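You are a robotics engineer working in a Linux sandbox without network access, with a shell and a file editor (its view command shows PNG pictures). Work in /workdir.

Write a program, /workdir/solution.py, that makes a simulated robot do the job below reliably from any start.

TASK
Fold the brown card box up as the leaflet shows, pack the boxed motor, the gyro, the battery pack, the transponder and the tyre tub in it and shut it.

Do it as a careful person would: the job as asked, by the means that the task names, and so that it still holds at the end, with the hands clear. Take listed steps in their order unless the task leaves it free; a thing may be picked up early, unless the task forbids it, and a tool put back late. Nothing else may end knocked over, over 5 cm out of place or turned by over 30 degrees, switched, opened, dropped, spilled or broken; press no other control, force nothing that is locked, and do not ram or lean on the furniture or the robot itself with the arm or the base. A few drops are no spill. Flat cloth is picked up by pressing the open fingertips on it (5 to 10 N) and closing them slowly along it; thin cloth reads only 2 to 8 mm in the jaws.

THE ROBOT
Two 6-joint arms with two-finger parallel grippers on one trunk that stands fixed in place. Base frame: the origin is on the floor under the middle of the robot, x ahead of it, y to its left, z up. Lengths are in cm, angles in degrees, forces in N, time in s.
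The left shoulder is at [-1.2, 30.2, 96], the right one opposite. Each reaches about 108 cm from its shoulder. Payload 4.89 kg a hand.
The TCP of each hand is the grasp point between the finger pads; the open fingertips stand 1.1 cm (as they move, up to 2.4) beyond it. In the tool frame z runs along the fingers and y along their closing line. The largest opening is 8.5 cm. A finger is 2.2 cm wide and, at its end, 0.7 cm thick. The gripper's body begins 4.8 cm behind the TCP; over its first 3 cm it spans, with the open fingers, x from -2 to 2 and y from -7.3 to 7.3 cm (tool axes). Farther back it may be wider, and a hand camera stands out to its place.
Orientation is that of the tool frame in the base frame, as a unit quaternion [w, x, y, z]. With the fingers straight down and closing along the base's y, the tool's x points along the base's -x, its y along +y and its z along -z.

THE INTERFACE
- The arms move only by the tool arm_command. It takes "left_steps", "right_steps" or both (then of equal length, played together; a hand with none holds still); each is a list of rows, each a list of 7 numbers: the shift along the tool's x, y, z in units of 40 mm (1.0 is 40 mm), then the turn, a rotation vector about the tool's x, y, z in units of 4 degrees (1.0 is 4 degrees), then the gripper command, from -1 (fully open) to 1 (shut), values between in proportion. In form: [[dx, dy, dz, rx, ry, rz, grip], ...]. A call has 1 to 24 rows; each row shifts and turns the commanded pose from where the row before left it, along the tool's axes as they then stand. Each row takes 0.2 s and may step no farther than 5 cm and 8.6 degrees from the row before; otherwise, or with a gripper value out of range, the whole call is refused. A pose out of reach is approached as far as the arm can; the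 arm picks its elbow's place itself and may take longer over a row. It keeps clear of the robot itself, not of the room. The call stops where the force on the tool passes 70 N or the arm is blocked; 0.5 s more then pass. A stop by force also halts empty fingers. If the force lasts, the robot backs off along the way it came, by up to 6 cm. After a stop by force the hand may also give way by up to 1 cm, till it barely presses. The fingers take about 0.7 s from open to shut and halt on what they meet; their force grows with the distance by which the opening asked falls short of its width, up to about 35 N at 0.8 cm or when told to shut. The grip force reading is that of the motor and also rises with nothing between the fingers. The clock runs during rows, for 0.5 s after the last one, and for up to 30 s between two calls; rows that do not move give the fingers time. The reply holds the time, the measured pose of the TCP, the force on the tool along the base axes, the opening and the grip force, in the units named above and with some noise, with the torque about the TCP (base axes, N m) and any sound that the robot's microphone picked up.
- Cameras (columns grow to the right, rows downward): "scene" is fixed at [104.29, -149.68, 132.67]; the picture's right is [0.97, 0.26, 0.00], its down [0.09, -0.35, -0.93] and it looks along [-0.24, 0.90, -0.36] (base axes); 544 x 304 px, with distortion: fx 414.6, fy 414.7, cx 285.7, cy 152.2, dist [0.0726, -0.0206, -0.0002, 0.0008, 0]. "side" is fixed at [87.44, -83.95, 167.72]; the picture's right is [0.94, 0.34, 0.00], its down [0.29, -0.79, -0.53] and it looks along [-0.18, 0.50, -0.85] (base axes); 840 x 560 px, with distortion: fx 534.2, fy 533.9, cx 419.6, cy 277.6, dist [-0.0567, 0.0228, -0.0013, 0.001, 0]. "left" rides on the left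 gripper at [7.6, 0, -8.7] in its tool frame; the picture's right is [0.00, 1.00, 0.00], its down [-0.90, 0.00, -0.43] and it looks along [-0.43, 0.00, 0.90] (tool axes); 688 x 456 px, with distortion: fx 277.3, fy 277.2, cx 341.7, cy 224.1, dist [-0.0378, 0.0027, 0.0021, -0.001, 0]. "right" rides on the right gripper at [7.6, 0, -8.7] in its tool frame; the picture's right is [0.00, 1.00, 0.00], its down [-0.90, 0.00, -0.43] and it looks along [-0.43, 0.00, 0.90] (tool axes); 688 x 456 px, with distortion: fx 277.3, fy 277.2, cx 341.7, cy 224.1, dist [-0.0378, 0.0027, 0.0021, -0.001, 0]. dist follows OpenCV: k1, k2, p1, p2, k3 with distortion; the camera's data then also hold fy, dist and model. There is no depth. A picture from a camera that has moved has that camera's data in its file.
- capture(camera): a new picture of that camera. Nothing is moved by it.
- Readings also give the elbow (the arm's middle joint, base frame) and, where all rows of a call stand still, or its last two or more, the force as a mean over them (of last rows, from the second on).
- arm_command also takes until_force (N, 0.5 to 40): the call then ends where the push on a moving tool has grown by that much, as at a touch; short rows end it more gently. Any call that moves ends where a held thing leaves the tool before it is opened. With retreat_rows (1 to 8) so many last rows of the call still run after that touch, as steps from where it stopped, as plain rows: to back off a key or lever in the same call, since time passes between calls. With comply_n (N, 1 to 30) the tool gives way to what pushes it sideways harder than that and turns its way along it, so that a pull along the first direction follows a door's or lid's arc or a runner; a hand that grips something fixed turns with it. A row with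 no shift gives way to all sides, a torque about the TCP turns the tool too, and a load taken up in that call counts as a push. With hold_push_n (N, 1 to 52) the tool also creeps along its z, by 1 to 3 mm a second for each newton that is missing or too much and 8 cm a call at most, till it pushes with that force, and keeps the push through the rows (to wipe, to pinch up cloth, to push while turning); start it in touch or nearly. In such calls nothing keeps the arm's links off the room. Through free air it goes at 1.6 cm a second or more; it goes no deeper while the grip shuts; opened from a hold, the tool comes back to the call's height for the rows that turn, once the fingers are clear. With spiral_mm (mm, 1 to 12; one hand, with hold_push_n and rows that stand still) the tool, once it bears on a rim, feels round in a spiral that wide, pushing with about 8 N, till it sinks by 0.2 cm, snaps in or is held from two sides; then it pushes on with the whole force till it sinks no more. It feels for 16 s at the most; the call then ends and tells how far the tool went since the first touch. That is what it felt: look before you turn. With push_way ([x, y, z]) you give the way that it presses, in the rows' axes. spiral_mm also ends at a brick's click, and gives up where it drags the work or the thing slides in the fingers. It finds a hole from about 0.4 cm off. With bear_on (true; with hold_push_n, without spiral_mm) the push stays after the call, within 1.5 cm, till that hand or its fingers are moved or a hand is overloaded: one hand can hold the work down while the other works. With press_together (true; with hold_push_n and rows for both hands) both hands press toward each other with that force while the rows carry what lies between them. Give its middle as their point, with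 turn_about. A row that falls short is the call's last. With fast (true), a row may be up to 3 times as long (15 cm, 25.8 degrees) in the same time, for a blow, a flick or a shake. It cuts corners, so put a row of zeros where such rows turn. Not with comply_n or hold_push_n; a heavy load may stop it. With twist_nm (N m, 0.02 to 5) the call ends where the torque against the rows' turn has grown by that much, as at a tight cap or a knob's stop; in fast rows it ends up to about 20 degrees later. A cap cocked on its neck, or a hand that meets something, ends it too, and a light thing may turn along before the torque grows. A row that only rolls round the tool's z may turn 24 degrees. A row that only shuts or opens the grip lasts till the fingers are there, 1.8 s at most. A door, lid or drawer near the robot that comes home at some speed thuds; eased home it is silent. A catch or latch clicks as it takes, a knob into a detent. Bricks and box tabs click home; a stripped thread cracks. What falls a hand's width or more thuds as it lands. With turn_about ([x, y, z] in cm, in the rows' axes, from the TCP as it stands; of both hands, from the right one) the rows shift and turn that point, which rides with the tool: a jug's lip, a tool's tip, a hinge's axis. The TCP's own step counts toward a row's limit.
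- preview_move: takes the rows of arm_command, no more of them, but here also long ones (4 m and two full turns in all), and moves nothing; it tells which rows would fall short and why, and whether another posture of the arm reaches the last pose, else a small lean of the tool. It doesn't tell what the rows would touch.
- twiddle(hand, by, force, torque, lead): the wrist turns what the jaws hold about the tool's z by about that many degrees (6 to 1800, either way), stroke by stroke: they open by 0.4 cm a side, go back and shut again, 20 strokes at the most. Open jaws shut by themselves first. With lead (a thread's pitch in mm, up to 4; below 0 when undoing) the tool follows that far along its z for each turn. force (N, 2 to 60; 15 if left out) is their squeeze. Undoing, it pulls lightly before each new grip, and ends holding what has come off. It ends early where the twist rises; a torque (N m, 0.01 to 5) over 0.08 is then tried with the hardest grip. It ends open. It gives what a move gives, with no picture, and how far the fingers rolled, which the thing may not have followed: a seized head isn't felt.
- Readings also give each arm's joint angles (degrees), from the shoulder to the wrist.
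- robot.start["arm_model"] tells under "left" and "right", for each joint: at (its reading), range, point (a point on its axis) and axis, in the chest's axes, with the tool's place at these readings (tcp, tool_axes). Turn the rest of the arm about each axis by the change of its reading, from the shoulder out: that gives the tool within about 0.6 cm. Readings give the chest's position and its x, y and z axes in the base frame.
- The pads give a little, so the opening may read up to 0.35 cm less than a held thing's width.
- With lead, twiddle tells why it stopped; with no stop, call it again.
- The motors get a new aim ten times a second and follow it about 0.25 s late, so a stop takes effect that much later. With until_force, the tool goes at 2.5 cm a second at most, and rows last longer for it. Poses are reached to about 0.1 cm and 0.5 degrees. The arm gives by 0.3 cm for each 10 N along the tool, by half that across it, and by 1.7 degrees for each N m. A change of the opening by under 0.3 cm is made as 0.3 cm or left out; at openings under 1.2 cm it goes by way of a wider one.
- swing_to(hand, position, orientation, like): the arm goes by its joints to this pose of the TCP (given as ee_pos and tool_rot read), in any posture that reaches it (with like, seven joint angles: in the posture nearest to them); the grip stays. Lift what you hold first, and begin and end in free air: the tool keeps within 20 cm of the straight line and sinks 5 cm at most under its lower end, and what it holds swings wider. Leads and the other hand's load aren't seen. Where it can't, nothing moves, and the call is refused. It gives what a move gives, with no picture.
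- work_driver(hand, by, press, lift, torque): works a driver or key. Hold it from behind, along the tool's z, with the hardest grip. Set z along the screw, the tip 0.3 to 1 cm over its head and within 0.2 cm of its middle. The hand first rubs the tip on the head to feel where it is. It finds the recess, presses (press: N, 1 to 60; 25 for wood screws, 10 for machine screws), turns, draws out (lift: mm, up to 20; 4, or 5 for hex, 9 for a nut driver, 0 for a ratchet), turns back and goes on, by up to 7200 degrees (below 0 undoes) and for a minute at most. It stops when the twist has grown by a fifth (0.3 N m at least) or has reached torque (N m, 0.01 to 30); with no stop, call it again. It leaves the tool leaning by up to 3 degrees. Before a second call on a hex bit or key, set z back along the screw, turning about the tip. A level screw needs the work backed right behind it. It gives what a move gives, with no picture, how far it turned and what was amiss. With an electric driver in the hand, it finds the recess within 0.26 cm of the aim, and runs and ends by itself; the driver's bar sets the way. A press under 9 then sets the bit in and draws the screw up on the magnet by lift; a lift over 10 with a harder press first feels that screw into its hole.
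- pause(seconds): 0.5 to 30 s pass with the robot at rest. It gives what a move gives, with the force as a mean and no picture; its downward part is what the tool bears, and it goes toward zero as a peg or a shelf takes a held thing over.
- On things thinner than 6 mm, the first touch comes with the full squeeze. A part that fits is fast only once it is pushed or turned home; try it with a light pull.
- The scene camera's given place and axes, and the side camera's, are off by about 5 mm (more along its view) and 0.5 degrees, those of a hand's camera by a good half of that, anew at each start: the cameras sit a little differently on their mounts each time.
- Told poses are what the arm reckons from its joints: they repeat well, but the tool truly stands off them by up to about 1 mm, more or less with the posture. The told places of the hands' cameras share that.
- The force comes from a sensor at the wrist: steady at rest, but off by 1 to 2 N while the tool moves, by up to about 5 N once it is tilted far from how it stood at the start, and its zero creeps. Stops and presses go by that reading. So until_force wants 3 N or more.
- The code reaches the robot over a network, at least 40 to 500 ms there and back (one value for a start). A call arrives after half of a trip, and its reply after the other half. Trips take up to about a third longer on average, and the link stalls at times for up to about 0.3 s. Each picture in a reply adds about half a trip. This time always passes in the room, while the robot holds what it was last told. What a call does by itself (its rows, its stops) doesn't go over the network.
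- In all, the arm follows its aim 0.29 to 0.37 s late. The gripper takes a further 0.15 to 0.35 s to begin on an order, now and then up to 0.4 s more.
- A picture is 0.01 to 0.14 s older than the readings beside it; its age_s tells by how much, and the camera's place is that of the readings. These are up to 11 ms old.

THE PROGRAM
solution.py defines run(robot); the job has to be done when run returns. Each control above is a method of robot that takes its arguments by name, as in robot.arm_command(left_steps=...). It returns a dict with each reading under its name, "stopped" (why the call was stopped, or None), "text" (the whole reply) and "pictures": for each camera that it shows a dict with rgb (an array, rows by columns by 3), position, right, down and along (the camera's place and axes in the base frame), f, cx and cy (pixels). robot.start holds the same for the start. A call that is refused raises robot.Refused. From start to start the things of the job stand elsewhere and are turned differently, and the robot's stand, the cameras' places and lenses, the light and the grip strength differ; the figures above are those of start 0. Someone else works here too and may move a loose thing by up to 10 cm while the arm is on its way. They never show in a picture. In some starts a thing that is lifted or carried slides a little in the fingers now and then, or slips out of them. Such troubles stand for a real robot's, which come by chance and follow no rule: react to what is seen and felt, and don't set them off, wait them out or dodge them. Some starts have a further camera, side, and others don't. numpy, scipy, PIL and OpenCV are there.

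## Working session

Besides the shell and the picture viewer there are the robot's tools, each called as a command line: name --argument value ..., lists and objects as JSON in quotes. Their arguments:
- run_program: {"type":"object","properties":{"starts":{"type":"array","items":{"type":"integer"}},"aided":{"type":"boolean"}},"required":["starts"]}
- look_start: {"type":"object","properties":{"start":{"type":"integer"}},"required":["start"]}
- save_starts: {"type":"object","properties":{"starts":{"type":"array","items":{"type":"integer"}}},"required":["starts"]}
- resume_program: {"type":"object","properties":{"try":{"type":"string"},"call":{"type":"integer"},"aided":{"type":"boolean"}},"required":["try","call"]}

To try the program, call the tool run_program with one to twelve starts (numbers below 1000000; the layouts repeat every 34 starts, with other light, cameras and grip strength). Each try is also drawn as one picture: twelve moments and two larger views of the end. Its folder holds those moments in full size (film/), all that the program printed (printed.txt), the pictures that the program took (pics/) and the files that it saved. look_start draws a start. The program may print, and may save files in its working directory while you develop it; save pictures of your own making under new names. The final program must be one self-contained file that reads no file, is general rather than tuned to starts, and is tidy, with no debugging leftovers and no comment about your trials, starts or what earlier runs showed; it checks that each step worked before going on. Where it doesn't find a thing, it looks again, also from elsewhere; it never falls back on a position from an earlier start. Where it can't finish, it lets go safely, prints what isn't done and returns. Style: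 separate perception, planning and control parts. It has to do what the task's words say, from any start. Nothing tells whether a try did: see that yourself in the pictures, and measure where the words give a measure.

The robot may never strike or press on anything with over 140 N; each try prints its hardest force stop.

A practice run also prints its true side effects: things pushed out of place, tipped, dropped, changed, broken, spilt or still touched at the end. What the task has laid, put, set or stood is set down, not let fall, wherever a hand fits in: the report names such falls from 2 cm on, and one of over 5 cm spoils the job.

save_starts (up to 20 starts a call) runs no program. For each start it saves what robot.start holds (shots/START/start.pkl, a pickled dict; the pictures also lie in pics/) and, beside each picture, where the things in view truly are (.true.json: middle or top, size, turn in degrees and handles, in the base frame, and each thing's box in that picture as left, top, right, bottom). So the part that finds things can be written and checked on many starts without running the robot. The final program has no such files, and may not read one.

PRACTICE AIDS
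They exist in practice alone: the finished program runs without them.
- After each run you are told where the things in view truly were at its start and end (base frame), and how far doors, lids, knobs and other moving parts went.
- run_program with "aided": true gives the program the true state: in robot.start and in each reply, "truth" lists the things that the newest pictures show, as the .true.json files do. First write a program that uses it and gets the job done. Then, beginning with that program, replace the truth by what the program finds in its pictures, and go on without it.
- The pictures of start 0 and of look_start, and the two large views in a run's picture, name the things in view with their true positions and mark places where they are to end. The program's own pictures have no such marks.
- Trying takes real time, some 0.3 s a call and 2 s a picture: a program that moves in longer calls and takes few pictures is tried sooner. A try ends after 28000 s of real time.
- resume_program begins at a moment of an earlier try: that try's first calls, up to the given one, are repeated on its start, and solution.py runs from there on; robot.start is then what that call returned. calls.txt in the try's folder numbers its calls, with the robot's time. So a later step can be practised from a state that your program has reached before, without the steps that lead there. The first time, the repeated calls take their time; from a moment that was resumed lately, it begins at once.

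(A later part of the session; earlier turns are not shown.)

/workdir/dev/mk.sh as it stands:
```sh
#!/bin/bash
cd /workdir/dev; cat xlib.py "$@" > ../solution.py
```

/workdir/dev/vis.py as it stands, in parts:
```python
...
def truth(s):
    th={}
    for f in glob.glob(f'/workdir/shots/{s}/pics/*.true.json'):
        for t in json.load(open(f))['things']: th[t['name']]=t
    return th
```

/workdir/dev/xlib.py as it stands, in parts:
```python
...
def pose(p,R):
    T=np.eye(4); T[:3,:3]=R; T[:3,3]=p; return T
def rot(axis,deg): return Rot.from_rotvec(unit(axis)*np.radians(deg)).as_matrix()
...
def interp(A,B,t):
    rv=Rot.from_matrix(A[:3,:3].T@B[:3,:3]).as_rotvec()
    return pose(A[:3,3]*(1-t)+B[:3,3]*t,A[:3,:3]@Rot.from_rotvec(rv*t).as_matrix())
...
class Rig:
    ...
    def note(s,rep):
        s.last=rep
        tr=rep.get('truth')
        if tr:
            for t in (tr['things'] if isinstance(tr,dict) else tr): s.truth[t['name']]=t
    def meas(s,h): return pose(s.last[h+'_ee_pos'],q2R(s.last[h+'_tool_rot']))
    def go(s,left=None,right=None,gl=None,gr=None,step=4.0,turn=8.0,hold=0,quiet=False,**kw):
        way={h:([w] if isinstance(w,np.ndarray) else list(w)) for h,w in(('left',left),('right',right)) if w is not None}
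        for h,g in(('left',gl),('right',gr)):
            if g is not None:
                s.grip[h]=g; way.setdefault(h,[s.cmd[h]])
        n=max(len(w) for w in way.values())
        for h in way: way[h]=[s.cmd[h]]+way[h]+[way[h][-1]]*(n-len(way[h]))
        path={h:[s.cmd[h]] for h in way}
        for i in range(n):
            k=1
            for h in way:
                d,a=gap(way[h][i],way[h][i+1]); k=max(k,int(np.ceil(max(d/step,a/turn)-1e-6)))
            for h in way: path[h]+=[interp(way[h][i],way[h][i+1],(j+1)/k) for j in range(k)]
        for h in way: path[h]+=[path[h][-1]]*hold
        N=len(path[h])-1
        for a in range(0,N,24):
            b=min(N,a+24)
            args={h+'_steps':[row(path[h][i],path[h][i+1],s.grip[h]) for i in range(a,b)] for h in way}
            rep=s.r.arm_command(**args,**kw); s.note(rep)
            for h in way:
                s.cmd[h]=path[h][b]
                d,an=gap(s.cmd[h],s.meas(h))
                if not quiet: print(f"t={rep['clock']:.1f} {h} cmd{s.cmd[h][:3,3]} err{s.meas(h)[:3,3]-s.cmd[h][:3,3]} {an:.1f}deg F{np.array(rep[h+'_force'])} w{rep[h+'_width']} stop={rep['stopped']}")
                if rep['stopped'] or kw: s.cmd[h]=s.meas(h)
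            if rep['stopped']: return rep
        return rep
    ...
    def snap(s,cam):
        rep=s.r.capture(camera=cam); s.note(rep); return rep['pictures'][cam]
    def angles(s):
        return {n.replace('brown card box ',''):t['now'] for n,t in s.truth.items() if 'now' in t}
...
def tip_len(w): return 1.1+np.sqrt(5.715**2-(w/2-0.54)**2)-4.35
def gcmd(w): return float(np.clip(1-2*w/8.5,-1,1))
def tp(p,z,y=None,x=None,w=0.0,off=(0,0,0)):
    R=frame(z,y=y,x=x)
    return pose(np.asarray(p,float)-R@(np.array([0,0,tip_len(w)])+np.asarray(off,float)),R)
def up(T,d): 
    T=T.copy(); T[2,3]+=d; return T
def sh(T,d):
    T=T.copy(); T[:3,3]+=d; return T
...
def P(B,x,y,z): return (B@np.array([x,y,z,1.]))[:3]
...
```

```bash
cd /workdir/dev; cat >> xlib.py <<'E'
def ang(g,*names,cam='side'):
    g.snap(cam); a=g.angles(); b=g.truth['brown card box']
    print('   >>',{n:a.get(n) for n in names},b['centre'],b['yaw'],b['tilt'])
def st(g,B,h,tag=''):
    M=np.linalg.inv(B)@g.meas(h); t=M[:3,3]+M[:3,2]*tip_len(g.last[h+'_width'])
    print(f"{tag} {h} tip{t} F{B[:3,:3].T@np.array(g.last[h+'_force'])} w{g.last[h+'_width']} {(g.last['stopped'] or '')[:70]}")
E
sed -i 's/hold=0,quiet=False/hold=0,quiet=True/' xlib.py
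cat > e3.py <<'E'
def run(robot):
    g=Rig(robot)
    B=pose([64.4,-18.5,74],rot(Z,44.3)); X,Y=B[:3,0],B[:3,1]
    zd=-Z
    F=lambda x,z: tp(P(B,x-.7,0,z),zd,y=X)
    g.go(right=[F(-15.6,3),F(-15.6,-0.2)],hold=3); st(g,B,'right')
    for x in (-15,-14.8,-14.6,-14.4):
        g.go(right=F(x,-.1),step=.1,hold=3); st(g,B,'right',x)
    st(g,B,'left')
    x0=-14.4
    for th in (3,6,10,20,30,45):
        t=np.radians(th); g.go(right=F(x0+5.15*(1-np.cos(t)),min(5.15*np.sin(t),3.6)-.15),step=.15,hold=3); st(g,B,'right',th)
        if th in(10,45): ang(g,'left side')
E
./mk.sh e3.py; grep -n . ../runs/005_start0/calls.txt | sed -n 30,38p
```

```text
30:30 62.9 s arm_command
31:31 63.0 s capture
32:32 63.2 s capture
33:33 65.4 s arm_command
34:34 68.1 s arm_command
35:35 70.0 s arm_command
36:36 72.0 s arm_command
37:37 75.0 s arm_command
38:38 77.0 s arm_command
```

resume_program --try "005_start0" --call 35 --aided true

```text
start 0: the program ran to its end; ended at 94 s after 13 calls; force stops 0; side effects: parcel is still touched; parcel good tag was dropped, not set down; picture: runs/006_start0/film.png
truly, at the start (base frame, cm): brown card box middle [80.3, -33.7, 74.1], turned 41.0 degrees; boxed motor middle [106.7, -54.8, 75.2], turned 19.0 degrees; brown card box inside top [80.2, -33.6, 74.3], turned 41.0 degrees; gyro middle [102.7, -35.6, 75.0], turned 107.0 degrees; battery pack middle [97.3, -52.7, 75.2], turned 117.0 degrees; transponder middle [43.2, 2.0, 75.0], turned 131.0 degrees; tyre tub middle [45.0, -9.5, 75.1], turned 168.0 degrees; brown card box lid flap middle [61.7, -12.1, 74.1], turned to 0.0 degrees (shut 90.0, open 0.0); brown card box lid middle [67.6, -19.0, 74.1], turned to 0.0 degrees (shut 90.0, open 0.0); brown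 card box right lid wing middle [75.9, -11.5, 74.1], turned to 0.0 degrees (shut 90.0, open 0.0); brown card box left lid wing middle [59.0, -26.0, 74.1], turned to 0.0 degrees (shut 90.0, open 0.0); card box leaflet middle [89.8, -9.1, 88.5], turned -45.0 degrees; brown card box back wall middle [73.8, -26.1, 74.1], turned to -0.0 degrees (shut 90.0, open 0.0); brown card box left back ear middle [64.6, -34.1, 74.1], turned to 0.0 degrees (shut 90.0, open 0.0); brown card box right back ear middle [83.1, -18.2, 74.1], turned to 0.0 degrees (shut 90.0, open 0.0); brown card box left side middle [71.0, -41.7, 74.1], turned to 0.0 degrees (shut 90.0, open 0.0)
truly, at the end (base frame, cm): brown card box middle [64.4, -18.5, 74.1], turned 44.0 degrees; boxed motor middle [106.7, -54.8, 75.2], turned 19.0 degrees; brown card box inside top [64.3, -18.3, 74.3], turned 44.0 degrees; gyro middle [102.7, -35.6, 75.0], turned 107.0 degrees; battery pack middle [97.3, -52.7, 75.2], turned 117.0 degrees; transponder middle [56.2, 20.2, 75.0], turned 134.0 degrees; tyre tub middle [61.4, 10.1, 75.1], turned 166.0 degrees; brown card box left side middle [55.6, -26.9, 74.1], turned to 0.0 degrees (shut 90.0, open 0.0); brown card box back wall middle [57.6, -11.2, 74.1], turned to 0.0 degrees (shut 90.0, open 0.0); brown card box left front ear middle [62.5, -34.1, 74.2], turned to -0.0 degrees (shut 90.0, open 0.0); brown card box front wall middle [71.3, -25.7, 74.2], turned to 0.0 degrees (shut 90.0, open 0.0); brown card box left back ear middle [48.8, -19.7, 74.2], turned to 0.3 degrees (shut 90.0, open 0.0); brown card box right side middle [73.3, -10.0, 74.2], turned to 0.4 degrees (shut 90.0, open 0.0); brown card box wall top middle [73.3, -27.8, 74.2], turned to 0.0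 degrees (shut 90.0, open 0.0); brown card box right back ear middle [66.4, -2.9, 74.2], turned to 0.3 degrees (shut 90.0, open 0.0); brown card box right front ear middle [80.2, -17.3, 74.2], turned to 0.1 degrees (shut 90.0, open 0.0)
truly, parts that move: brown card box lid flap turns from 90 (shut) to 0 (open) degrees: 0 at the start, 0 to 0 on the way, 0 at the end; brown card box lid turns from 90 (shut) to 0 (open) degrees: 0 at the start, 0 to 0 on the way, 0 at the end; brown card box right lid wing turns from 90 (shut) to 0 (open) degrees: 0 at the start, 0 to 0.4 on the way, 0.4 at the end; brown card box left lid wing turns from 90 (shut) to 0 (open) degrees: 0 at the start, 0 to 0.6 on the way, 0.6 at the end; brown card box back wall turns from 90 (shut) to 0 (open) degrees: -0 at the start, -0 to -0 on the way, 0 at the end; brown card box left back ear turns from 90 (shut) to 0 (open) degrees: 0 at the start, 0 to 0.3 on the way, 0.3 at the end; brown card box right back ear turns from 90 (shut) to 0 (open) degrees: 0 at the start, 0 to 0.3 on the way, 0.3 at the end; brown card box left side turns from 90 (shut) to 0 (open) degrees: 0 at the start, 0 to 6.8 on the way, 0 at the end
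 right tip[-16.31  -0.02   0.01] F[-1.2  -0.37  5.4 ] w0.0 
-15 right tip[-15.79  -0.04   0.02] F[-3.75  0.02  6.  ] w0.0 
-14.8 right tip[-15.65  -0.06   0.01] F[-4.39  0.23  6.1 ] w0.0 
-14.6 right tip[-15.46  -0.05   0.  ] F[-4.59 -0.41  6.5 ] w0.0 
-14.4 right tip[-15.31  -0.03   0.01] F[-6.73  0.84  7.2 ] w0.0 
 left tip[ 0.02 -0.03  0.71] F[ 2.3   3.07 11.5 ] w0.0 
3 right tip[-15.28  -0.02   0.01] F[-6.35 -0.93  2.  ] w0.0 
6 right tip[-15.27  -0.04   0.23] F[-5.79 -1.06 -1.1 ] w0.0 
10 right tip[-15.18  -0.04   0.58] F[-6.07 -0.64 -1.  ] w0.0 
   >> {'left side': 6.8} [64.4, -18.5, 74.1] 44.0 0
20 right tip[-14.76  -0.04   1.55] F[-0.08  0.49  0.1 ] w0.0 
30 right tip[-14.44  -0.03   2.42] F[-0.07 -0.21 -0.3 ] w0.0 
45 right tip[-13.64  -0.07   3.35] F[-0.35 -0.22 -0.1 ] w0.0 
   >> {'left side': 0.0} [64.4, -18.5, 74.1] 44.0 0
```

```bash
cd /workdir/dev; cat >> xlib.py <<'E'
def about(T,p,axis,deg):
    R=rot(axis,deg); return pose(p+R@(T[:3,3]-p),R@T[:3,:3])
E
cat > e3.py <<'E'
def run(robot):
    g=Rig(robot)
    B=pose([64.4,-18.5,74],rot(Z,44.3)); X,Y=B[:3,0],B[:3,1]
    g.go(left=up(g.cmd['left'],2))
    H=tp(P(B,5,2,.3+.6),-Z-Y*.5-X*.45,y=X)
    g.go(left=up(H,1)); g.go(left=up(H,-.45),step=.3,hold=3); st(g,B,'left')
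    al=np.radians(8); zd=-Z*np.cos(al)-X*np.sin(al)
    F=lambda x,z: tp(P(B,x,0,z),zd,y=X,off=(0,.6,0))
    g.go(right=[F(-15.6,3),F(-15.6,-0.1)],hold=3); st(g,B,'right')
    g.go(right=F(-14.55,-.05),step=.2,hold=3); st(g,B,'right')
    T=g.cmd['right']
    for th in (10,20,30,40):
        g.go(right=[about(T,P(B,-9.65,0,.15),Y,a) for a in np.arange(th-8,th+1,2)],hold=3); st(g,B,'right',th); ang(g,'left side')
    g.go(right=sh(g.cmd['right'],-X*3+Z*3),hold=3); ang(g,'left side')
E
./mk.sh e3.py
```

```text
(no output)
```

resume_program --try "005_start0" --call 35 --aided true

```text
start 0: the program ran to its end; ended at 92 s after 15 calls; force stops 0; side effects: parcel is still touched; parcel good tag was dropped, not set down; picture: runs/007_start0/film.png
truly, at the start (base frame, cm): brown card box middle [80.3, -33.7, 74.1], turned 41.0 degrees; boxed motor middle [106.7, -54.8, 75.2], turned 19.0 degrees; brown card box inside top [80.2, -33.6, 74.3], turned 41.0 degrees; gyro middle [102.7, -35.6, 75.0], turned 107.0 degrees; battery pack middle [97.3, -52.7, 75.2], turned 117.0 degrees; transponder middle [43.2, 2.0, 75.0], turned 131.0 degrees; tyre tub middle [45.0, -9.5, 75.1], turned 168.0 degrees; brown card box lid flap middle [61.7, -12.1, 74.1], turned to 0.0 degrees (shut 90.0, open 0.0); brown card box lid middle [67.6, -19.0, 74.1], turned to 0.0 degrees (shut 90.0, open 0.0); brown card box right lid wing middle [75.9, -11.5, 74.1], turned to 0.0 degrees (shut 90.0, open 0.0); brown card box left lid wing middle [59.0, -26.0, 74.1], turned to 0.0 degrees (shut 90.0, open 0.0); card box leaflet middle [89.8, -9.1, 88.5], turned -45.0 degrees; brown card box back wall middle [73.8, -26.1, 74.1], turned to -0.0 degrees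 (shut 90.0, open 0.0); brown card box left back ear middle [64.6, -34.1, 74.1], turned to 0.0 degrees (shut 90.0, open 0.0); brown card box right back ear middle [83.1, -18.2, 74.1], turned to 0.0 degrees (shut 90.0, open 0.0); brown card box left side middle [71.0, -41.7, 74.1], turned to 0.0 degrees (shut 90.0, open 0.0)
truly, at the end (base frame, cm): brown card box middle [64.4, -18.5, 74.1], turned 44.0 degrees; boxed motor middle [106.7, -54.8, 75.2], turned 19.0 degrees; brown card box inside top [64.3, -18.4, 74.3], turned 44.0 degrees; gyro middle [102.7, -35.6, 75.0], turned 107.0 degrees; battery pack middle [97.3, -52.7, 75.2], turned 117.0 degrees; transponder middle [56.2, 20.2, 75.0], turned 134.0 degrees; tyre tub middle [61.4, 10.1, 75.1], turned 166.0 degrees; brown card box right side middle [73.3, -10.1, 74.2], turned to 0.4 degrees (shut 90.0, open 0.0); brown card box left side middle [55.6, -26.9, 74.2], turned to 0.9 degrees (shut 90.0, open 0.0); brown card box back wall middle [57.5, -11.3, 74.1], turned to 0.1 degrees (shut 90.0, open 0.0); brown card box right back ear middle [66.4, -2.9, 74.2], turned to 0.3 degrees (shut 90.0, open 0.0); brown card box left front ear middle [62.5, -34.2, 74.2], turned to -0.0 degrees (shut 90.0, open 0.0); brown card box left back ear middle [48.7, -19.7, 74.2], turned to 0.3 degrees (shut 90.0, open 0.0); brown card box front wall middle [71.3, -25.7, 74.2], turned to 0.0 degrees (shut 90.0, open 0.0); brown card box right front ear middle [80.1, -17.3, 74.2], turned to 0.1 degrees (shut 90.0, open 0.0); brown card box wall top middle [73.3, -27.8, 74.2], turned to 0.0 degrees (shut 90.0, open 0.0)
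truly, parts that move: brown card box lid flap turns from 90 (shut) to 0 (open) degrees: 0 at the start, 0 to 0 on the way, 0 at the end; brown card box lid turns from 90 (shut) to 0 (open) degrees: 0 at the start, 0 to 0 on the way, -0 at the end; brown card box right lid wing turns from 90 (shut) to 0 (open) degrees: 0 at the start, 0 to 0.4 on the way, 0.4 at the end; brown card box left lid wing turns from 90 (shut) to 0 (open) degrees: 0 at the start, 0 to 0.6 on the way, 0.6 at the end; brown card box back wall turns from 90 (shut) to 0 (open) degrees: -0 at the start, -0 to 0.1 on the way, 0.1 at the end; brown card box left back ear turns from 90 (shut) to 0 (open) degrees: 0 at the start, 0 to 0.3 on the way, 0.3 at the end; brown card box right back ear turns from 90 (shut) to 0 (open) degrees: 0 at the start, 0 to 0.3 on the way, 0.3 at the end; brown card box left side turns from 90 (shut) to 0 (open) degrees: 0 at the start, 0 to 0.9 on the way, 0.9 at the end
 left tip[4.98 1.97 0.73] F[-2.88  4.21 17.1 ] w0.0 
 right tip[-16.27  -0.06   0.06] F[0.49 0.64 2.2 ] w0.0 
 right tip[-15.34  -0.12   0.04] F[-5.94 -0.36  3.9 ] w0.0 
10 right tip[-15.14  -0.15   0.95] F[-0.49 -0.22  0.4 ] w0.0 
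   >> {'left side': 0.9} [64.4, -18.5, 74.1] 44.0 0
20 right tip[-14.87  -0.11   1.87] F[-0.77 -0.36  0.6 ] w0.0 
   >> {'left side': 0.9} [64.4, -18.5, 74.1] 44.0 0
30 right tip[-14.46  -0.1    2.76] F[-1.55 -0.87  0.8 ] w0.0 
   >> {'left side': 0.9} [64.4, -18.5, 74.1] 44.0 0
40 right tip[-13.9   -0.08   3.54] F[-1.26 -0.72  0.9 ] w0.0 
   >> {'left side': 0.9} [64.4, -18.5, 74.1] 44.0 0
   >> {'left side': 0.9} [64.4, -18.5, 74.1] 44.0 0
```

```bash
cd /workdir/dev; cat > e3.py <<'E'
def run(robot):
    g=Rig(robot)
    B=pose([64.4,-18.5,74],rot(Z,44.3)); X,Y=B[:3,0],B[:3,1]
    al=np.radians(5); zd=-Z*np.cos(al)-X*np.sin(al)
    F=lambda x,z: tp(P(B,x,0,z),zd,y=X,off=(0,.6,0))
    g.go(right=[F(-15.6,3),F(-15.6,-0.1)],hold=3); st(g,B,'right')
    g.go(right=F(-14.3,-.02),step=.2,hold=3); st(g,B,'right'); st(g,B,'left')
    for th in (10,20,30,40,50):
        T=g.cmd['right']
        g.go(right=[about(T,P(B,-9.65,0,.15),Y,a) for a in np.arange(1,10.1,1)],hold_push_n=7,push_way=[0,1,0]); st(g,B,'right',th); ang(g,'left side')
    print(g.last['text'][-300:])
    g.go(right=sh(g.cmd['right'],-X*3+Z*3),hold=3); ang(g,'left side')
E
./mk.sh e3.py
```

```text
(no output)
```

resume_program --try "007_start0" --call 38 --aided true

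```text
start 0: the program ran to its end; ended at 96 s after 14 calls; force stops 0; side effects: parcel is still touched; parcel good tag was dropped, not set down; picture: runs/008_start0/film.png
truly, at the start (base frame, cm): brown card box middle [80.3, -33.7, 74.1], turned 41.0 degrees; boxed motor middle [106.7, -54.8, 75.2], turned 19.0 degrees; brown card box inside top [80.2, -33.6, 74.3], turned 41.0 degrees; gyro middle [102.7, -35.6, 75.0], turned 107.0 degrees; battery pack middle [97.3, -52.7, 75.2], turned 117.0 degrees; transponder middle [43.2, 2.0, 75.0], turned 131.0 degrees; tyre tub middle [45.0, -9.5, 75.1], turned 168.0 degrees; brown card box lid flap middle [61.7, -12.1, 74.1], turned to 0.0 degrees (shut 90.0, open 0.0); brown card box lid middle [67.6, -19.0, 74.1], turned to 0.0 degrees (shut 90.0, open 0.0); brown card box right lid wing middle [75.9, -11.5, 74.1], turned to 0.0 degrees (shut 90.0, open 0.0); brown card box left lid wing middle [59.0, -26.0, 74.1], turned to 0.0 degrees (shut 90.0, open 0.0); card box leaflet middle [89.8, -9.1, 88.5], turned -45.0 degrees; brown card box back wall middle [73.8, -26.1, 74.1], turned to -0.0 degrees (shut 90.0, open 0.0); brown card box left back ear middle [64.6, -34.1, 74.1], turned to 0.0 degrees (shut 90.0, open 0.0); brown card box right back ear middle [83.1, -18.2, 74.1], turned to 0.0 degrees (shut 90.0, open 0.0); brown card box left side middle [71.0, -41.7, 74.1], turned to 0.0 degrees (shut 90.0, open 0.0)
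truly, at the end (base frame, cm): brown card box middle [64.5, -18.5, 74.1], turned 44.0 degrees; boxed motor middle [106.7, -54.8, 75.2], turned 19.0 degrees; brown card box inside top [64.4, -18.3, 74.3], turned 44.0 degrees; gyro middle [102.7, -35.6, 75.0], turned 107.0 degrees; battery pack middle [97.3, -52.7, 75.2], turned 117.0 degrees; transponder middle [56.2, 20.2, 75.0], turned 134.0 degrees; tyre tub middle [61.4, 10.1, 75.1], turned 166.0 degrees; brown card box left side middle [55.7, -26.9, 74.2], turned to 0.3 degrees (shut 90.0, open 0.0); brown card box right side middle [73.3, -10.0, 74.2], turned to 0.4 degrees (shut 90.0, open 0.0); brown card box back wall middle [57.6, -11.2, 74.1], turned to 0.1 degrees (shut 90.0, open 0.0); brown card box right back ear middle [66.5, -2.9, 74.2], turned to 0.3 degrees (shut 90.0, open 0.0); brown card box left front ear middle [62.6, -34.1, 74.2], turned to -0.0 degrees (shut 90.0, open 0.0); brown card box left back ear middle [48.8, -19.7, 74.2], turned to 0.3 degrees (shut 90.0, open 0.0); brown card box front wall middle [71.4, -25.7, 74.2], turned to 0.0 degrees (shut 90.0, open 0.0); brown card box right front ear middle [80.2, -17.3, 74.2], turned to 0.1 degrees (shut 90.0, open 0.0); brown card box wall top middle [73.4, -27.8, 74.2], turned to 0.0 degrees (shut 90.0, open 0.0)
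truly, parts that move: brown card box lid flap turns from 90 (shut) to 0 (open) degrees: 0 at the start, 0 to 0 on the way, 0 at the end; brown card box lid turns from 90 (shut) to 0 (open) degrees: 0 at the start, 0 to 0 on the way, -0 at the end; brown card box right lid wing turns from 90 (shut) to 0 (open) degrees: 0 at the start, 0 to 0.4 on the way, 0.4 at the end; brown card box left lid wing turns from 90 (shut) to 0 (open) degrees: 0 at the start, 0 to 0.6 on the way, 0.6 at the end; brown card box back wall turns from 90 (shut) to 0 (open) degrees: -0 at the start, -0 to 0.1 on the way, 0.1 at the end; brown card box left back ear turns from 90 (shut) to 0 (open) degrees: 0 at the start, 0 to 0.3 on the way, 0.3 at the end; brown card box right back ear turns from 90 (shut) to 0 (open) degrees: 0 at the start, 0 to 0.3 on the way, 0.3 at the end; brown card box left side turns from 90 (shut) to 0 (open) degrees: 0 at the start, 0 to 0.4 on the way, 0.3 at the end
 right tip[-16.24  -0.07   0.04] F[-0.98 -0.72  3.1 ] w0.0 
 right tip[-15.18  -0.14   0.04] F[-8.33 -1.09  1.1 ] w0.0 
 left tip[5.08 1.91 0.75] F[ 0.65  4.96 17.2 ] w0.0 
10 right tip[-14.98  -0.03   0.96] F[-0.56 -0.57  0.1 ] w0.0 
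   >> {'left side': 0.3} [64.5, -18.5, 74.1] 44.0 0
20 right tip[-13.92  -0.07   1.58] F[-1.41 -0.16  0.  ] w0.0 
   >> {'left side': 0.3} [64.5, -18.5, 74.1] 44.0 0
30 right tip[-13.18  -0.04   2.05] F[-1.05 -0.79  0.6 ] w0.0 
   >> {'left side': 0.3} [64.5, -18.5, 74.1] 44.0 0
40 right tip[-12.5   -0.08   2.37] F[-1.48 -0.8   0.7 ] w0.0 
   >> {'left side': 0.3} [64.5, -18.5, 74.1] 44.0 0
50 right tip[-11.92  -0.05   2.55] F[-1.54 -1.15  1.2 ] w0.0 
   >> {'left side': 0.3} [64.5, -18.5, 74.1] 44.0 0
taken
   >> {'left side': 0.3} [64.5, -18.5, 74.1] 44.0 0
```

```bash
cd /workdir/dev; cat > e3.py <<'E'
def run(robot):
    g=Rig(robot)
    B=pose([64.4,-18.5,74],rot(Z,44.3)); X,Y=B[:3,0],B[:3,1]
    for name,tilt in(('outer',0),('outer',-6),('side',0),('side',6),('side',-4),('inner',0),('inner',6),('inner',-6)):
        al=np.radians(tilt); zd=-Z*np.cos(al)-X*np.sin(al); w=0
        if name=='outer': F=lambda x,z: tp(P(B,x,0,z),zd,y=X,off=(0,.6,0)); drop=1.2*np.sin(max(0,-al))
        if name=='side': F=lambda x,z: tp(P(B,x,0,z),zd,x=X,off=(1.1,0,0)); drop=2.2*np.sin(max(0,-al))
        if name=='inner':
            w=8.5; F=lambda x,z: tp(P(B,x,-10,z),zd,y=X,w=w,off=(0,-4.25,0)); drop=.6*np.sin(max(0,-al))
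        if name=='side':
            F=lambda x,z: tp(P(B,x,0,z),zd,x=-X,off=(-1.1,0,0))
        if name=='inner':
            yy=rot(Z,0)@X
            F=lambda x,z: tp(P(B,x,-4,z),zd,y=yy,w=w,off=(0,-4.25,0))
            if tilt>=0: continue
        g.go(right=F(-15.6,3),gr=gcmd(w),hold=2); g.go(right=F(-15.4,drop-.1),step=1,hold=3); st(g,B,'right',name+str(tilt))
        g.go(right=F(-14.4,drop-.02),step=.2,hold=3); st(g,B,'right','   ')
        T=g.cmd['right']
        g.go(right=sh(T,Z*.7+X*.08),step=.15,hold=3); st(g,B,'right','   '); ang(g,'left side')
        g.go(right=sh(g.cmd['right'],-X*2+Z*1))
E
./mk.sh e3.py
```

```text
(no output)
```

resume_program --try "007_start0" --call 38 --aided true

```text
start 0: the program ran to its end; ended at 136 s after 36 calls; force stops 0; side effects: parcel is still touched; parcel good tag was dropped, not set down; picture: runs/009_start0/film.png
truly, at the start (base frame, cm): brown card box middle [80.3, -33.7, 74.1], turned 41.0 degrees; boxed motor middle [106.7, -54.8, 75.2], turned 19.0 degrees; brown card box inside top [80.2, -33.6, 74.3], turned 41.0 degrees; gyro middle [102.7, -35.6, 75.0], turned 107.0 degrees; battery pack middle [97.3, -52.7, 75.2], turned 117.0 degrees; transponder middle [43.2, 2.0, 75.0], turned 131.0 degrees; tyre tub middle [45.0, -9.5, 75.1], turned 168.0 degrees; brown card box lid flap middle [61.7, -12.1, 74.1], turned to 0.0 degrees (shut 90.0, open 0.0); brown card box lid middle [67.6, -19.0, 74.1], turned to 0.0 degrees (shut 90.0, open 0.0); brown card box right lid wing middle [75.9, -11.5, 74.1], turned to 0.0 degrees (shut 90.0, open 0.0); brown card box left lid wing middle [59.0, -26.0, 74.1], turned to 0.0 degrees (shut 90.0, open 0.0); card box leaflet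 middle [89.8, -9.1, 88.5], turned -45.0 degrees; brown card box back wall middle [73.8, -26.1, 74.1], turned to -0.0 degrees (shut 90.0, open 0.0); brown card box left back ear middle [64.6, -34.1, 74.1], turned to 0.0 degrees (shut 90.0, open 0.0); brown card box right back ear middle [83.1, -18.2, 74.1], turned to 0.0 degrees (shut 90.0, open 0.0); brown card box left side middle [71.0, -41.7, 74.1], turned to 0.0 degrees (shut 90.0, open 0.0)
truly, at the end (base frame, cm): brown card box middle [64.6, -18.4, 74.1], turned 44.0 degrees; boxed motor middle [106.7, -54.8, 75.2], turned 19.0 degrees; brown card box inside top [64.5, -18.3, 74.3], turned 44.0 degrees; gyro middle [102.7, -35.6, 75.0], turned 107.0 degrees; battery pack middle [97.3, -52.7, 75.2], turned 117.0 degrees; transponder middle [56.2, 20.2, 75.0], turned 134.0 degrees; brown card box left side middle [55.8, -26.9, 74.2], turned to 0.2 degrees (shut 90.0, open 0.0); brown card box left front ear middle [62.7, -34.1, 74.2], turned to -0.0 degrees (shut 90.0, open 0.0); brown card box right side middle [73.4, -10.0, 74.2], turned to 0.4 degrees (shut 90.0, open 0.0); brown card box back wall middle [57.7, -11.2, 74.1], turned to 0.1 degrees (shut 90.0, open 0.0); brown card box right back ear middle [66.5, -2.8, 74.2], turned to 0.3 degrees (shut 90.0, open 0.0); brown card box front wall middle [71.5, -25.6, 74.2], turned to 0.0 degrees (shut 90.0, open 0.0); brown card box left back ear middle [48.9, -19.7, 74.2], turned to 0.3 degrees (shut 90.0, open 0.0); brown card box right front ear middle [80.3, -17.2, 74.2], turned to 0.1 degrees (shut 90.0, open 0.0); brown card box wall top middle [73.5, -27.7, 74.2], turned to 0.0 degrees (shut 90.0, open 0.0); brown card box inner wall middle [75.5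, -29.8, 74.2], turned to 0.0 degrees (shut 90.0, open 0.0)
truly, parts that move: brown card box lid flap turns from 90 (shut) to 0 (open) degrees: 0 at the start, 0 to 0 on the way, 0 at the end; brown card box lid turns from 90 (shut) to 0 (open) degrees: 0 at the start, -0.1 to 0 on the way, -0.1 at the end; brown card box right lid wing turns from 90 (shut) to 0 (open) degrees: 0 at the start, 0 to 0.3 on the way, 0.3 at the end; brown card box left lid wing turns from 90 (shut) to 0 (open) degrees: 0 at the start, 0 to 0 on the way, 0 at the end; brown card box back wall turns from 90 (shut) to 0 (open) degrees: -0 at the start, -0 to 0.1 on the way, 0.1 at the end; brown card box left back ear turns from 90 (shut) to 0 (open) degrees: 0 at the start, 0 to 0.3 on the way, 0.3 at the end; brown card box right back ear turns from 90 (shut) to 0 (open) degrees: 0 at the start, 0 to 0.3 on the way, 0.3 at the end; brown card box left side turns from 90 (shut) to 0 (open) degrees: 0 at the start, 0 to 6.9 on the way, 0.2 at the end
outer0 right tip[-16.05  -0.06   0.02] F[-0.98 -0.72  3.6 ] w0.0 
    right tip[-15.25  -0.04   0.01] F[-7.77 -0.52  4.2 ] w0.0 
    right tip[-15.15  -0.07   0.61] F[-6.13 -1.42 -1.3 ] w0.0 
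   >> {'left side': 6.9} [64.5, -18.5, 74.1] 44.0 0
outer-6 right tip[-16.01  -0.1    0.04] F[-0.49 -0.08  3.1 ] w0.0 
    right tip[-15.    -0.05   0.22] F[-2.19 -0.1   3.6 ] w0.0 
    right tip[-14.92  -0.04   0.74] F[ 0.07 -0.21 -0.6 ] w0.0 
   >> {'left side': 0.0} [64.5, -18.5, 74.1] 44.0 0
side0 right tip[-16.52  -0.02   0.  ] F[-0.98 -0.86  3.3 ] w0.0 
    right tip[-15.73  -0.06   0.01] F[-6.87  0.69  4.5 ] w0.0 
    right tip[-15.66  -0.09   0.5 ] F[-7.2  -1.08 -1.  ] w0.0 
   >> {'left side': 5.7} [64.5, -18.4, 74.1] 44.0 0
side6 right tip[-16.44  -0.06   0.11] F[-1.84  0.4   4.7 ] w0.0 
    right tip[-15.71  -0.05   0.11] F[-7.69 -1.3   3.8 ] w0.0 
    right tip[-15.64  -0.08   0.65] F[-7.2  -1.08 -0.6 ] w0.0 
   >> {'left side': 6.3} [64.6, -18.4, 74.1] 44.0 0
side-4 right tip[-16.47  -0.03   0.07] F[0.13 0.85 3.1 ] w0.0 
    right tip[-15.61  -0.14   0.05] F[-5.73  0.57  2.6 ] w0.0 
    right tip[-15.58  -0.1    0.61] F[-5.78 -1.2  -1.5 ] w0.0 
   >> {'left side': 6.2} [64.6, -18.4, 74.1] 44.0 0
inner-6 right tip[-11.11  -4.13   0.5 ] F[ 0.36 -0.91  3.1 ] w8.51 
    right tip[-10.3   -4.06   0.5 ] F[-6.13 -1.84  0.9 ] w8.51 
    right tip[-10.2   -4.11   1.08] F[-6.2 -2.2 -1.4] w8.51 
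   >> {'left side': 6.9} [64.6, -18.4, 74.1] 44.0 0
```

```bash
cd /workdir/dev; cat > e3.py <<'E'
def run(robot):
    g=Rig(robot)
    B=pose([64.4,-18.5,74],rot(Z,44.3)); X,Y=B[:3,0],B[:3,1]
    al=np.radians(4); zd=-Z*np.cos(al)-X*np.sin(al)
    F=lambda x,z: tp(P(B,x,0,z),zd,x=-X,off=(-1.1,0,0))
    g.go(right=F(-15.6,3),hold=2); g.go(right=F(-15.4,-.1),step=1,hold=3)
    g.go(right=F(-14.4,-.02),step=.2,hold=3); st(g,B,'right','   ')
    T=g.cmd['right']
    for th in (10,20,30,40):
        g.go(right=[about(T,P(B,-9.65,0,.15),Y,a) for a in np.arange(th-8,th+1,2)],hold=3); st(g,B,'right',th); ang(g,'left side')
    g.go(right=sh(g.cmd['right'],-X*3+Z*1),hold=3); ang(g,'left side')
    g.note(robot.pause(seconds=10)); ang(g,'left side')
E
./mk.sh e3.py
```

```text
(no output)
```

resume_program --try "007_start0" --call 38 --aided true

```text
start 0: the program ran to its end; ended at 105 s after 15 calls; force stops 0; side effects: parcel is still touched; parcel good tag was dropped, not set down; picture: runs/010_start0/film.png
truly, at the start (base frame, cm): brown card box middle [80.3, -33.7, 74.1], turned 41.0 degrees; boxed motor middle [106.7, -54.8, 75.2], turned 19.0 degrees; brown card box inside top [80.2, -33.6, 74.3], turned 41.0 degrees; gyro middle [102.7, -35.6, 75.0], turned 107.0 degrees; battery pack middle [97.3, -52.7, 75.2], turned 117.0 degrees; transponder middle [43.2, 2.0, 75.0], turned 131.0 degrees; tyre tub middle [45.0, -9.5, 75.1], turned 168.0 degrees; brown card box lid flap middle [61.7, -12.1, 74.1], turned to 0.0 degrees (shut 90.0, open 0.0); brown card box lid middle [67.6, -19.0, 74.1], turned to 0.0 degrees (shut 90.0, open 0.0); brown card box right lid wing middle [75.9, -11.5, 74.1], turned to 0.0 degrees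 (shut 90.0, open 0.0); brown card box left lid wing middle [59.0, -26.0, 74.1], turned to 0.0 degrees (shut 90.0, open 0.0); card box leaflet middle [89.8, -9.1, 88.5], turned -45.0 degrees; brown card box back wall middle [73.8, -26.1, 74.1], turned to -0.0 degrees (shut 90.0, open 0.0); brown card box left back ear middle [64.6, -34.1, 74.1], turned to 0.0 degrees (shut 90.0, open 0.0); brown card box right back ear middle [83.1, -18.2, 74.1], turned to 0.0 degrees (shut 90.0, open 0.0); brown card box left side middle [71.0, -41.7, 74.1], turned to 0.0 degrees (shut 90.0, open 0.0)
truly, at the end (base frame, cm): brown card box middle [64.5, -18.4, 74.1], turned 44.0 degrees; boxed motor middle [106.7, -54.8, 75.2], turned 19.0 degrees; brown card box inside top [64.4, -18.3, 74.3], turned 44.0 degrees; gyro middle [102.7, -35.6, 75.0], turned 107.0 degrees; battery pack middle [97.3, -52.7, 75.2], turned 117.0 degrees; transponder middle [56.2, 20.2, 75.0], turned 134.0 degrees; brown card box left side middle [55.6, -26.8, 74.2], turned to 0.3 degrees (shut 90.0, open 0.0); brown card box right side middle [73.4, -10.0, 74.2], turned to 0.4 degrees (shut 90.0, open 0.0); brown card box back wall middle [57.6, -11.2, 74.1], turned to 0.1 degrees (shut 90.0, open 0.0); brown card box right back ear middle [66.5, -2.8, 74.2], turned to 0.3 degrees (shut 90.0, open 0.0); brown card box left front ear middle [62.5, -34.1, 74.2], turned to -0.0 degrees (shut 90.0, open 0.0); brown card box left back ear middle [48.8, -19.6, 74.2], turned to 0.3 degrees (shut 90.0, open 0.0); brown card box front wall middle [71.4, -25.6, 74.2], turned to 0.0 degrees (shut 90.0, open 0.0); brown card box right front ear middle [80.2, -17.3, 74.2], turned to 0.1 degrees (shut 90.0, open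 0.0); brown card box wall top middle [73.4, -27.7, 74.2], turned to 0.0 degrees (shut 90.0, open 0.0); brown card box lid middle [51.1, -4.3, 74.2], turned to -0.1 degrees (shut 90.0, open 0.0)
truly, parts that move: brown card box lid flap turns from 90 (shut) to 0 (open) degrees: 0 at the start, 0 to 0 on the way, 0 at the end; brown card box lid turns from 90 (shut) to 0 (open) degrees: 0 at the start, -0.1 to 0 on the way, -0.1 at the end; brown card box right lid wing turns from 90 (shut) to 0 (open) degrees: 0 at the start, 0 to 0.3 on the way, 0.3 at the end; brown card box left lid wing turns from 90 (shut) to 0 (open) degrees: 0 at the start, 0 to 0 on the way, 0 at the end; brown card box back wall turns from 90 (shut) to 0 (open) degrees: -0 at the start, -0 to 0.1 on the way, 0.1 at the end; brown card box left back ear turns from 90 (shut) to 0 (open) degrees: 0 at the start, 0 to 0.3 on the way, 0.3 at the end; brown card box right back ear turns from 90 (shut) to 0 (open) degrees: 0 at the start, 0 to 0.3 on the way, 0.3 at the end; brown card box left side turns from 90 (shut) to 0 (open) degrees: 0 at the start, 0 to 7 on the way, 0.3 at the end
    right tip[-15.79  -0.09   0.09] F[-7.84 -0.87  3.8 ] w0.0 
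10 right tip[-15.64  -0.02   0.94] F[-6.7  -1.28 -0.8 ] w0.0 
   >> {'left side': 7.0} [64.5, -18.4, 74.1] 44.0 0
20 right tip[-15.21  -0.04   2.07] F[-0.98 -0.44  0.4 ] w0.0 
   >> {'left side': 0.3} [64.5, -18.4, 74.1] 44.0 0
30 right tip[-14.84  -0.06   2.93] F[-1.27 -0.58  0.8 ] w0.0 
   >> {'left side': 0.3} [64.5, -18.4, 74.1] 44.0 0
40 right tip[-14.26   0.     3.75] F[-1.2  -0.37  0.2 ] w0.0 
   >> {'left side': 0.3} [64.5, -18.4, 74.1] 44.0 0
   >> {'left side': 0.3} [64.5, -18.4, 74.1] 44.0 0
   >> {'left side': 0.3} [64.5, -18.4, 74.1] 44.0 0
```

```bash
cd /workdir/dev; cat > e3.py <<'E'
def run(robot):
    g=Rig(robot)
    B=pose([64.4,-18.5,74],rot(Z,44.3)); X,Y=B[:3,0],B[:3,1]
    al=np.radians(4); zd=-Z*np.cos(al)-X*np.sin(al)
    F=lambda x,z: tp(P(B,x,0,z),zd,x=-X,off=(-1.1,0,0))
    g.go(right=F(-15.6,3),hold=2); st(g,B,'right','free'); g.go(right=F(-15.4,-.1),step=1,hold=3)
    g.go(right=F(-14.25,-.02),step=.2,hold=3); st(g,B,'right','   ')
    T=g.cmd['right']
    for th in (4,8,11,14,17,20,24,28,34):
        g.go(right=about(T,P(B,-9.65,0,.15),Y,th),step=.3,hold=3); st(g,B,'right',th); ang(g,'left side')
        if th>8 and g.angles()['left side']<2: break
    g.go(right=sh(g.cmd['right'],-X*3+Z*1),hold=3); ang(g,'left side')
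E
./mk.sh e3.py
```

```text
(no output)
```

resume_program --try "007_start0" --call 38 --aided true

```text
start 0: the program ran to its end; ended at 90 s after 11 calls; force stops 0; side effects: parcel is still touched; parcel good tag was dropped, not set down; picture: runs/011_start0/film.png
truly, at the start (base frame, cm): brown card box middle [80.3, -33.7, 74.1], turned 41.0 degrees; boxed motor middle [106.7, -54.8, 75.2], turned 19.0 degrees; brown card box inside top [80.2, -33.6, 74.3], turned 41.0 degrees; gyro middle [102.7, -35.6, 75.0], turned 107.0 degrees; battery pack middle [97.3, -52.7, 75.2], turned 117.0 degrees; transponder middle [43.2, 2.0, 75.0], turned 131.0 degrees; tyre tub middle [45.0, -9.5, 75.1], turned 168.0 degrees; brown card box lid flap middle [61.7, -12.1, 74.1], turned to 0.0 degrees (shut 90.0, open 0.0); brown card box lid middle [67.6, -19.0, 74.1], turned to 0.0 degrees (shut 90.0, open 0.0); brown card box right lid wing middle [75.9, -11.5, 74.1], turned to 0.0 degrees (shut 90.0, open 0.0); brown card box left lid wing middle [59.0, -26.0, 74.1], turned to 0.0 degrees (shut 90.0, open 0.0); card box leaflet middle [89.8, -9.1, 88.5], turned -45.0 degrees; brown card box back wall middle [73.8, -26.1, 74.1], turned to -0.0 degrees (shut 90.0, open 0.0); brown card box left back ear middle [64.6, -34.1, 74.1], turned to 0.0 degrees (shut 90.0, open 0.0); brown card box right back ear middle [83.1, -18.2, 74.1], turned to 0.0 degrees (shut 90.0, open 0.0); brown card box left side middle [71.0, -41.7, 74.1], turned to 0.0 degrees (shut 90.0, open 0.0)
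truly, at the end (base frame, cm): brown card box middle [64.5, -18.4, 74.1], turned 44.0 degrees; boxed motor middle [106.7, -54.8, 75.2], turned 19.0 degrees; brown card box inside top [64.4, -18.2, 74.3], turned 44.0 degrees; gyro middle [102.7, -35.6, 75.0], turned 107.0 degrees; battery pack middle [97.3, -52.7, 75.2], turned 117.0 degrees; transponder middle [56.2, 20.2, 75.0], turned 134.0 degrees; brown card box left side middle [55.7, -26.8, 74.2], turned to 0.2 degrees (shut 90.0, open 0.0); brown card box right side middle [73.4, -9.9, 74.2], turned to 0.4 degrees (shut 90.0, open 0.0); brown card box back wall middle [57.7, -11.1, 74.2], turned to 0.1 degrees (shut 90.0, open 0.0); brown card box right back ear middle [66.5, -2.7, 74.2], turned to 0.3 degrees (shut 90.0, open 0.0); brown card box left front ear middle [62.6, -34.0, 74.2], turned to -0.0 degrees (shut 90.0, open 0.0); brown card box left back ear middle [48.9, -19.6, 74.2], turned to 0.3 degrees (shut 90.0, open 0.0); brown card box front wall middle [71.4, -25.6, 74.2], turned to 0.1 degrees (shut 90.0, open 0.0); brown card box right front ear middle [80.3, -17.2, 74.2], turned to 0.1 degrees (shut 90.0, open 0.0); brown card box wall top middle [73.4, -27.7, 74.2], turned to 0.0 degrees (shut 90.0, open 0.0); brown card box lid middle [51.1, -4.3, 74.2], turned to -0.1 degrees (shut 90.0, open 0.0)
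truly, parts that move: brown card box lid flap turns from 90 (shut) to 0 (open) degrees: 0 at the start, 0 to 0 on the way, 0 at the end; brown card box lid turns from 90 (shut) to 0 (open) degrees: 0 at the start, -0.1 to 0 on the way, -0.1 at the end; brown card box right lid wing turns from 90 (shut) to 0 (open) degrees: 0 at the start, 0 to 0.3 on the way, 0.3 at the end; brown card box left lid wing turns from 90 (shut) to 0 (open) degrees: 0 at the start, 0 to 0 on the way, 0 at the end; brown card box back wall turns from 90 (shut) to 0 (open) degrees: -0 at the start, -0 to 0.1 on the way, 0.1 at the end; brown card box left back ear turns from 90 (shut) to 0 (open) degrees: 0 at the start, 0 to 0.3 on the way, 0.3 at the end; brown card box right back ear turns from 90 (shut) to 0 (open) degrees: 0 at the start, 0 to 0.3 on the way, 0.3 at the end; brown card box left side turns from 90 (shut) to 0 (open) degrees: 0 at the start, 0 to 6.1 on the way, 0.2 at the end
free right tip[-16.8   -0.05   3.1 ] F[-0.63 -0.22  0.5 ] w0.0 
    right tip[-15.67  -0.13   0.09] F[-8.9  -0.82  1.7 ] w0.0 
4 right tip[-15.66  -0.11   0.43] F[-7.4  -2.42 -0.5 ] w0.0 
   >> {'left side': 3.3} [64.5, -18.4, 74.1] 44.0 0
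8 right tip[-15.63  -0.04   0.78] F[-7.12 -1.85 -0.2 ] w0.0 
   >> {'left side': 6.1} [64.5, -18.4, 74.1] 44.0 0
11 right tip[-15.34  -0.07   1.18] F[-0.21 -0.36  0.1 ] w0.0 
   >> {'left side': 0.2} [64.5, -18.4, 74.1] 44.0 0
   >> {'left side': 0.2} [64.5, -18.4, 74.1] 44.0 0
```

```bash
cd /workdir/dev; cat >> xlib.py <<'E'
def box_now(g,cam='side'):
    g.snap(cam); b=g.truth['brown card box']; c=np.array(b['centre'],float); c[2]=74
    yaw=b['yaw']
    best=0
    for n,loc in(('lid',(0,12.52)),('back wall',(0,7.4)),('left side',(-9.65,0)),('right side',(9.65,0)),('front wall',(0,-7.4))):
        t=[t for t in g.last['truth'] if t['name']=='brown card box '+n]
        if t and n!='lid':
            d=np.array(t[0]['pivot'][:2])-c[:2]; a=np.degrees(np.arctan2(d[1],d[0])-np.arctan2(loc[1],loc[0]))
            best+=1; yaw+=np.clip((a-b['yaw']+180)%360-180,-.5,.5)/3
    return pose(c,rot(Z,yaw))
E
cat > e3.py <<'E'
def run(robot):
    g=Rig(robot)
    B=pose([64.4,-18.5,74],rot(Z,44.3)); X,Y=B[:3,0],B[:3,1]
    g.go(right=tp(P(B,-30,0,10),-Z+X,y=Y))
    g.go(left=up(g.cmd['left'],2)); H=tp(P(B,0,3,.3),-Z,y=Y,w=8.5)
    g.go(left=up(H,2),gl=-1,hold=3); g.go(left=up(H,-.5),step=.5,hold=3); st(g,B,'left')
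    g.go(left=sh(g.cmd['left'],-X*7.5),step=.6); st(g,B,'left')
    B=box_now(g); print(B[:3,3]-P(pose([64.4,-18.5,74],rot(Z,44.3)),-7.5,0,0)); X,Y=B[:3,0],B[:3,1]
    g.go(left=up(g.cmd['left'],2)); H=tp(P(B,5,2,.3+.6),-Z-Y*.5-X*.45,y=X)
    g.go(left=up(H,1),gl=1,hold=3); g.go(left=up(H,-.45),step=.3,hold=3); st(g,B,'left')
    def F(th,r=4.0,tilt=None):
        t=np.radians(th); a=np.radians(tilt if tilt is not None else 60)
        n=np.array([-np.sin(t),0,-np.cos(t)]); p=np.array([-9.65-r*np.cos(t),0,.15+r*np.sin(t)])+n*.15
        return tp(P(B,*p),-Z*np.cos(a)+X*np.sin(a),y=Y,off=(0,0,0))
    def G(th,r=4.0):
        t=np.radians(th); a=np.radians(np.interp(th,[0,40,100,170],[75,70,45,20]))
        n=np.array([-np.sin(t),0,-np.cos(t)]); p=np.array([-9.65-r*np.cos(t),0,.15+r*np.sin(t)])+n*.15
        zd=-Z*np.cos(a)+X*np.sin(a); T=tp(P(B,*p),zd,y=Y); nb=B[:3,:3]@n
        return sh(T,nb*1.1*abs(T[:3,0]@nb))
    g.go(right=[sh(G(-10),-X*4),G(-10)])
    last=-10
    for th in (15,30,60,90,110,130,150):
        g.go(right=[G(a) for a in np.arange(last,th+1,5)],hold=3); st(g,B,'right',th); ang(g,'left side')
        last=max(-10,th-75)
        g.go(right=[G(a) for a in np.arange(th,last-1,-5)],hold=3); st(g,B,'right','back'); ang(g,'left side')
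    g.note(robot.pause(seconds=30)); ang(g,'left side')
E
./mk.sh e3.py
```

```text
(no output)
```

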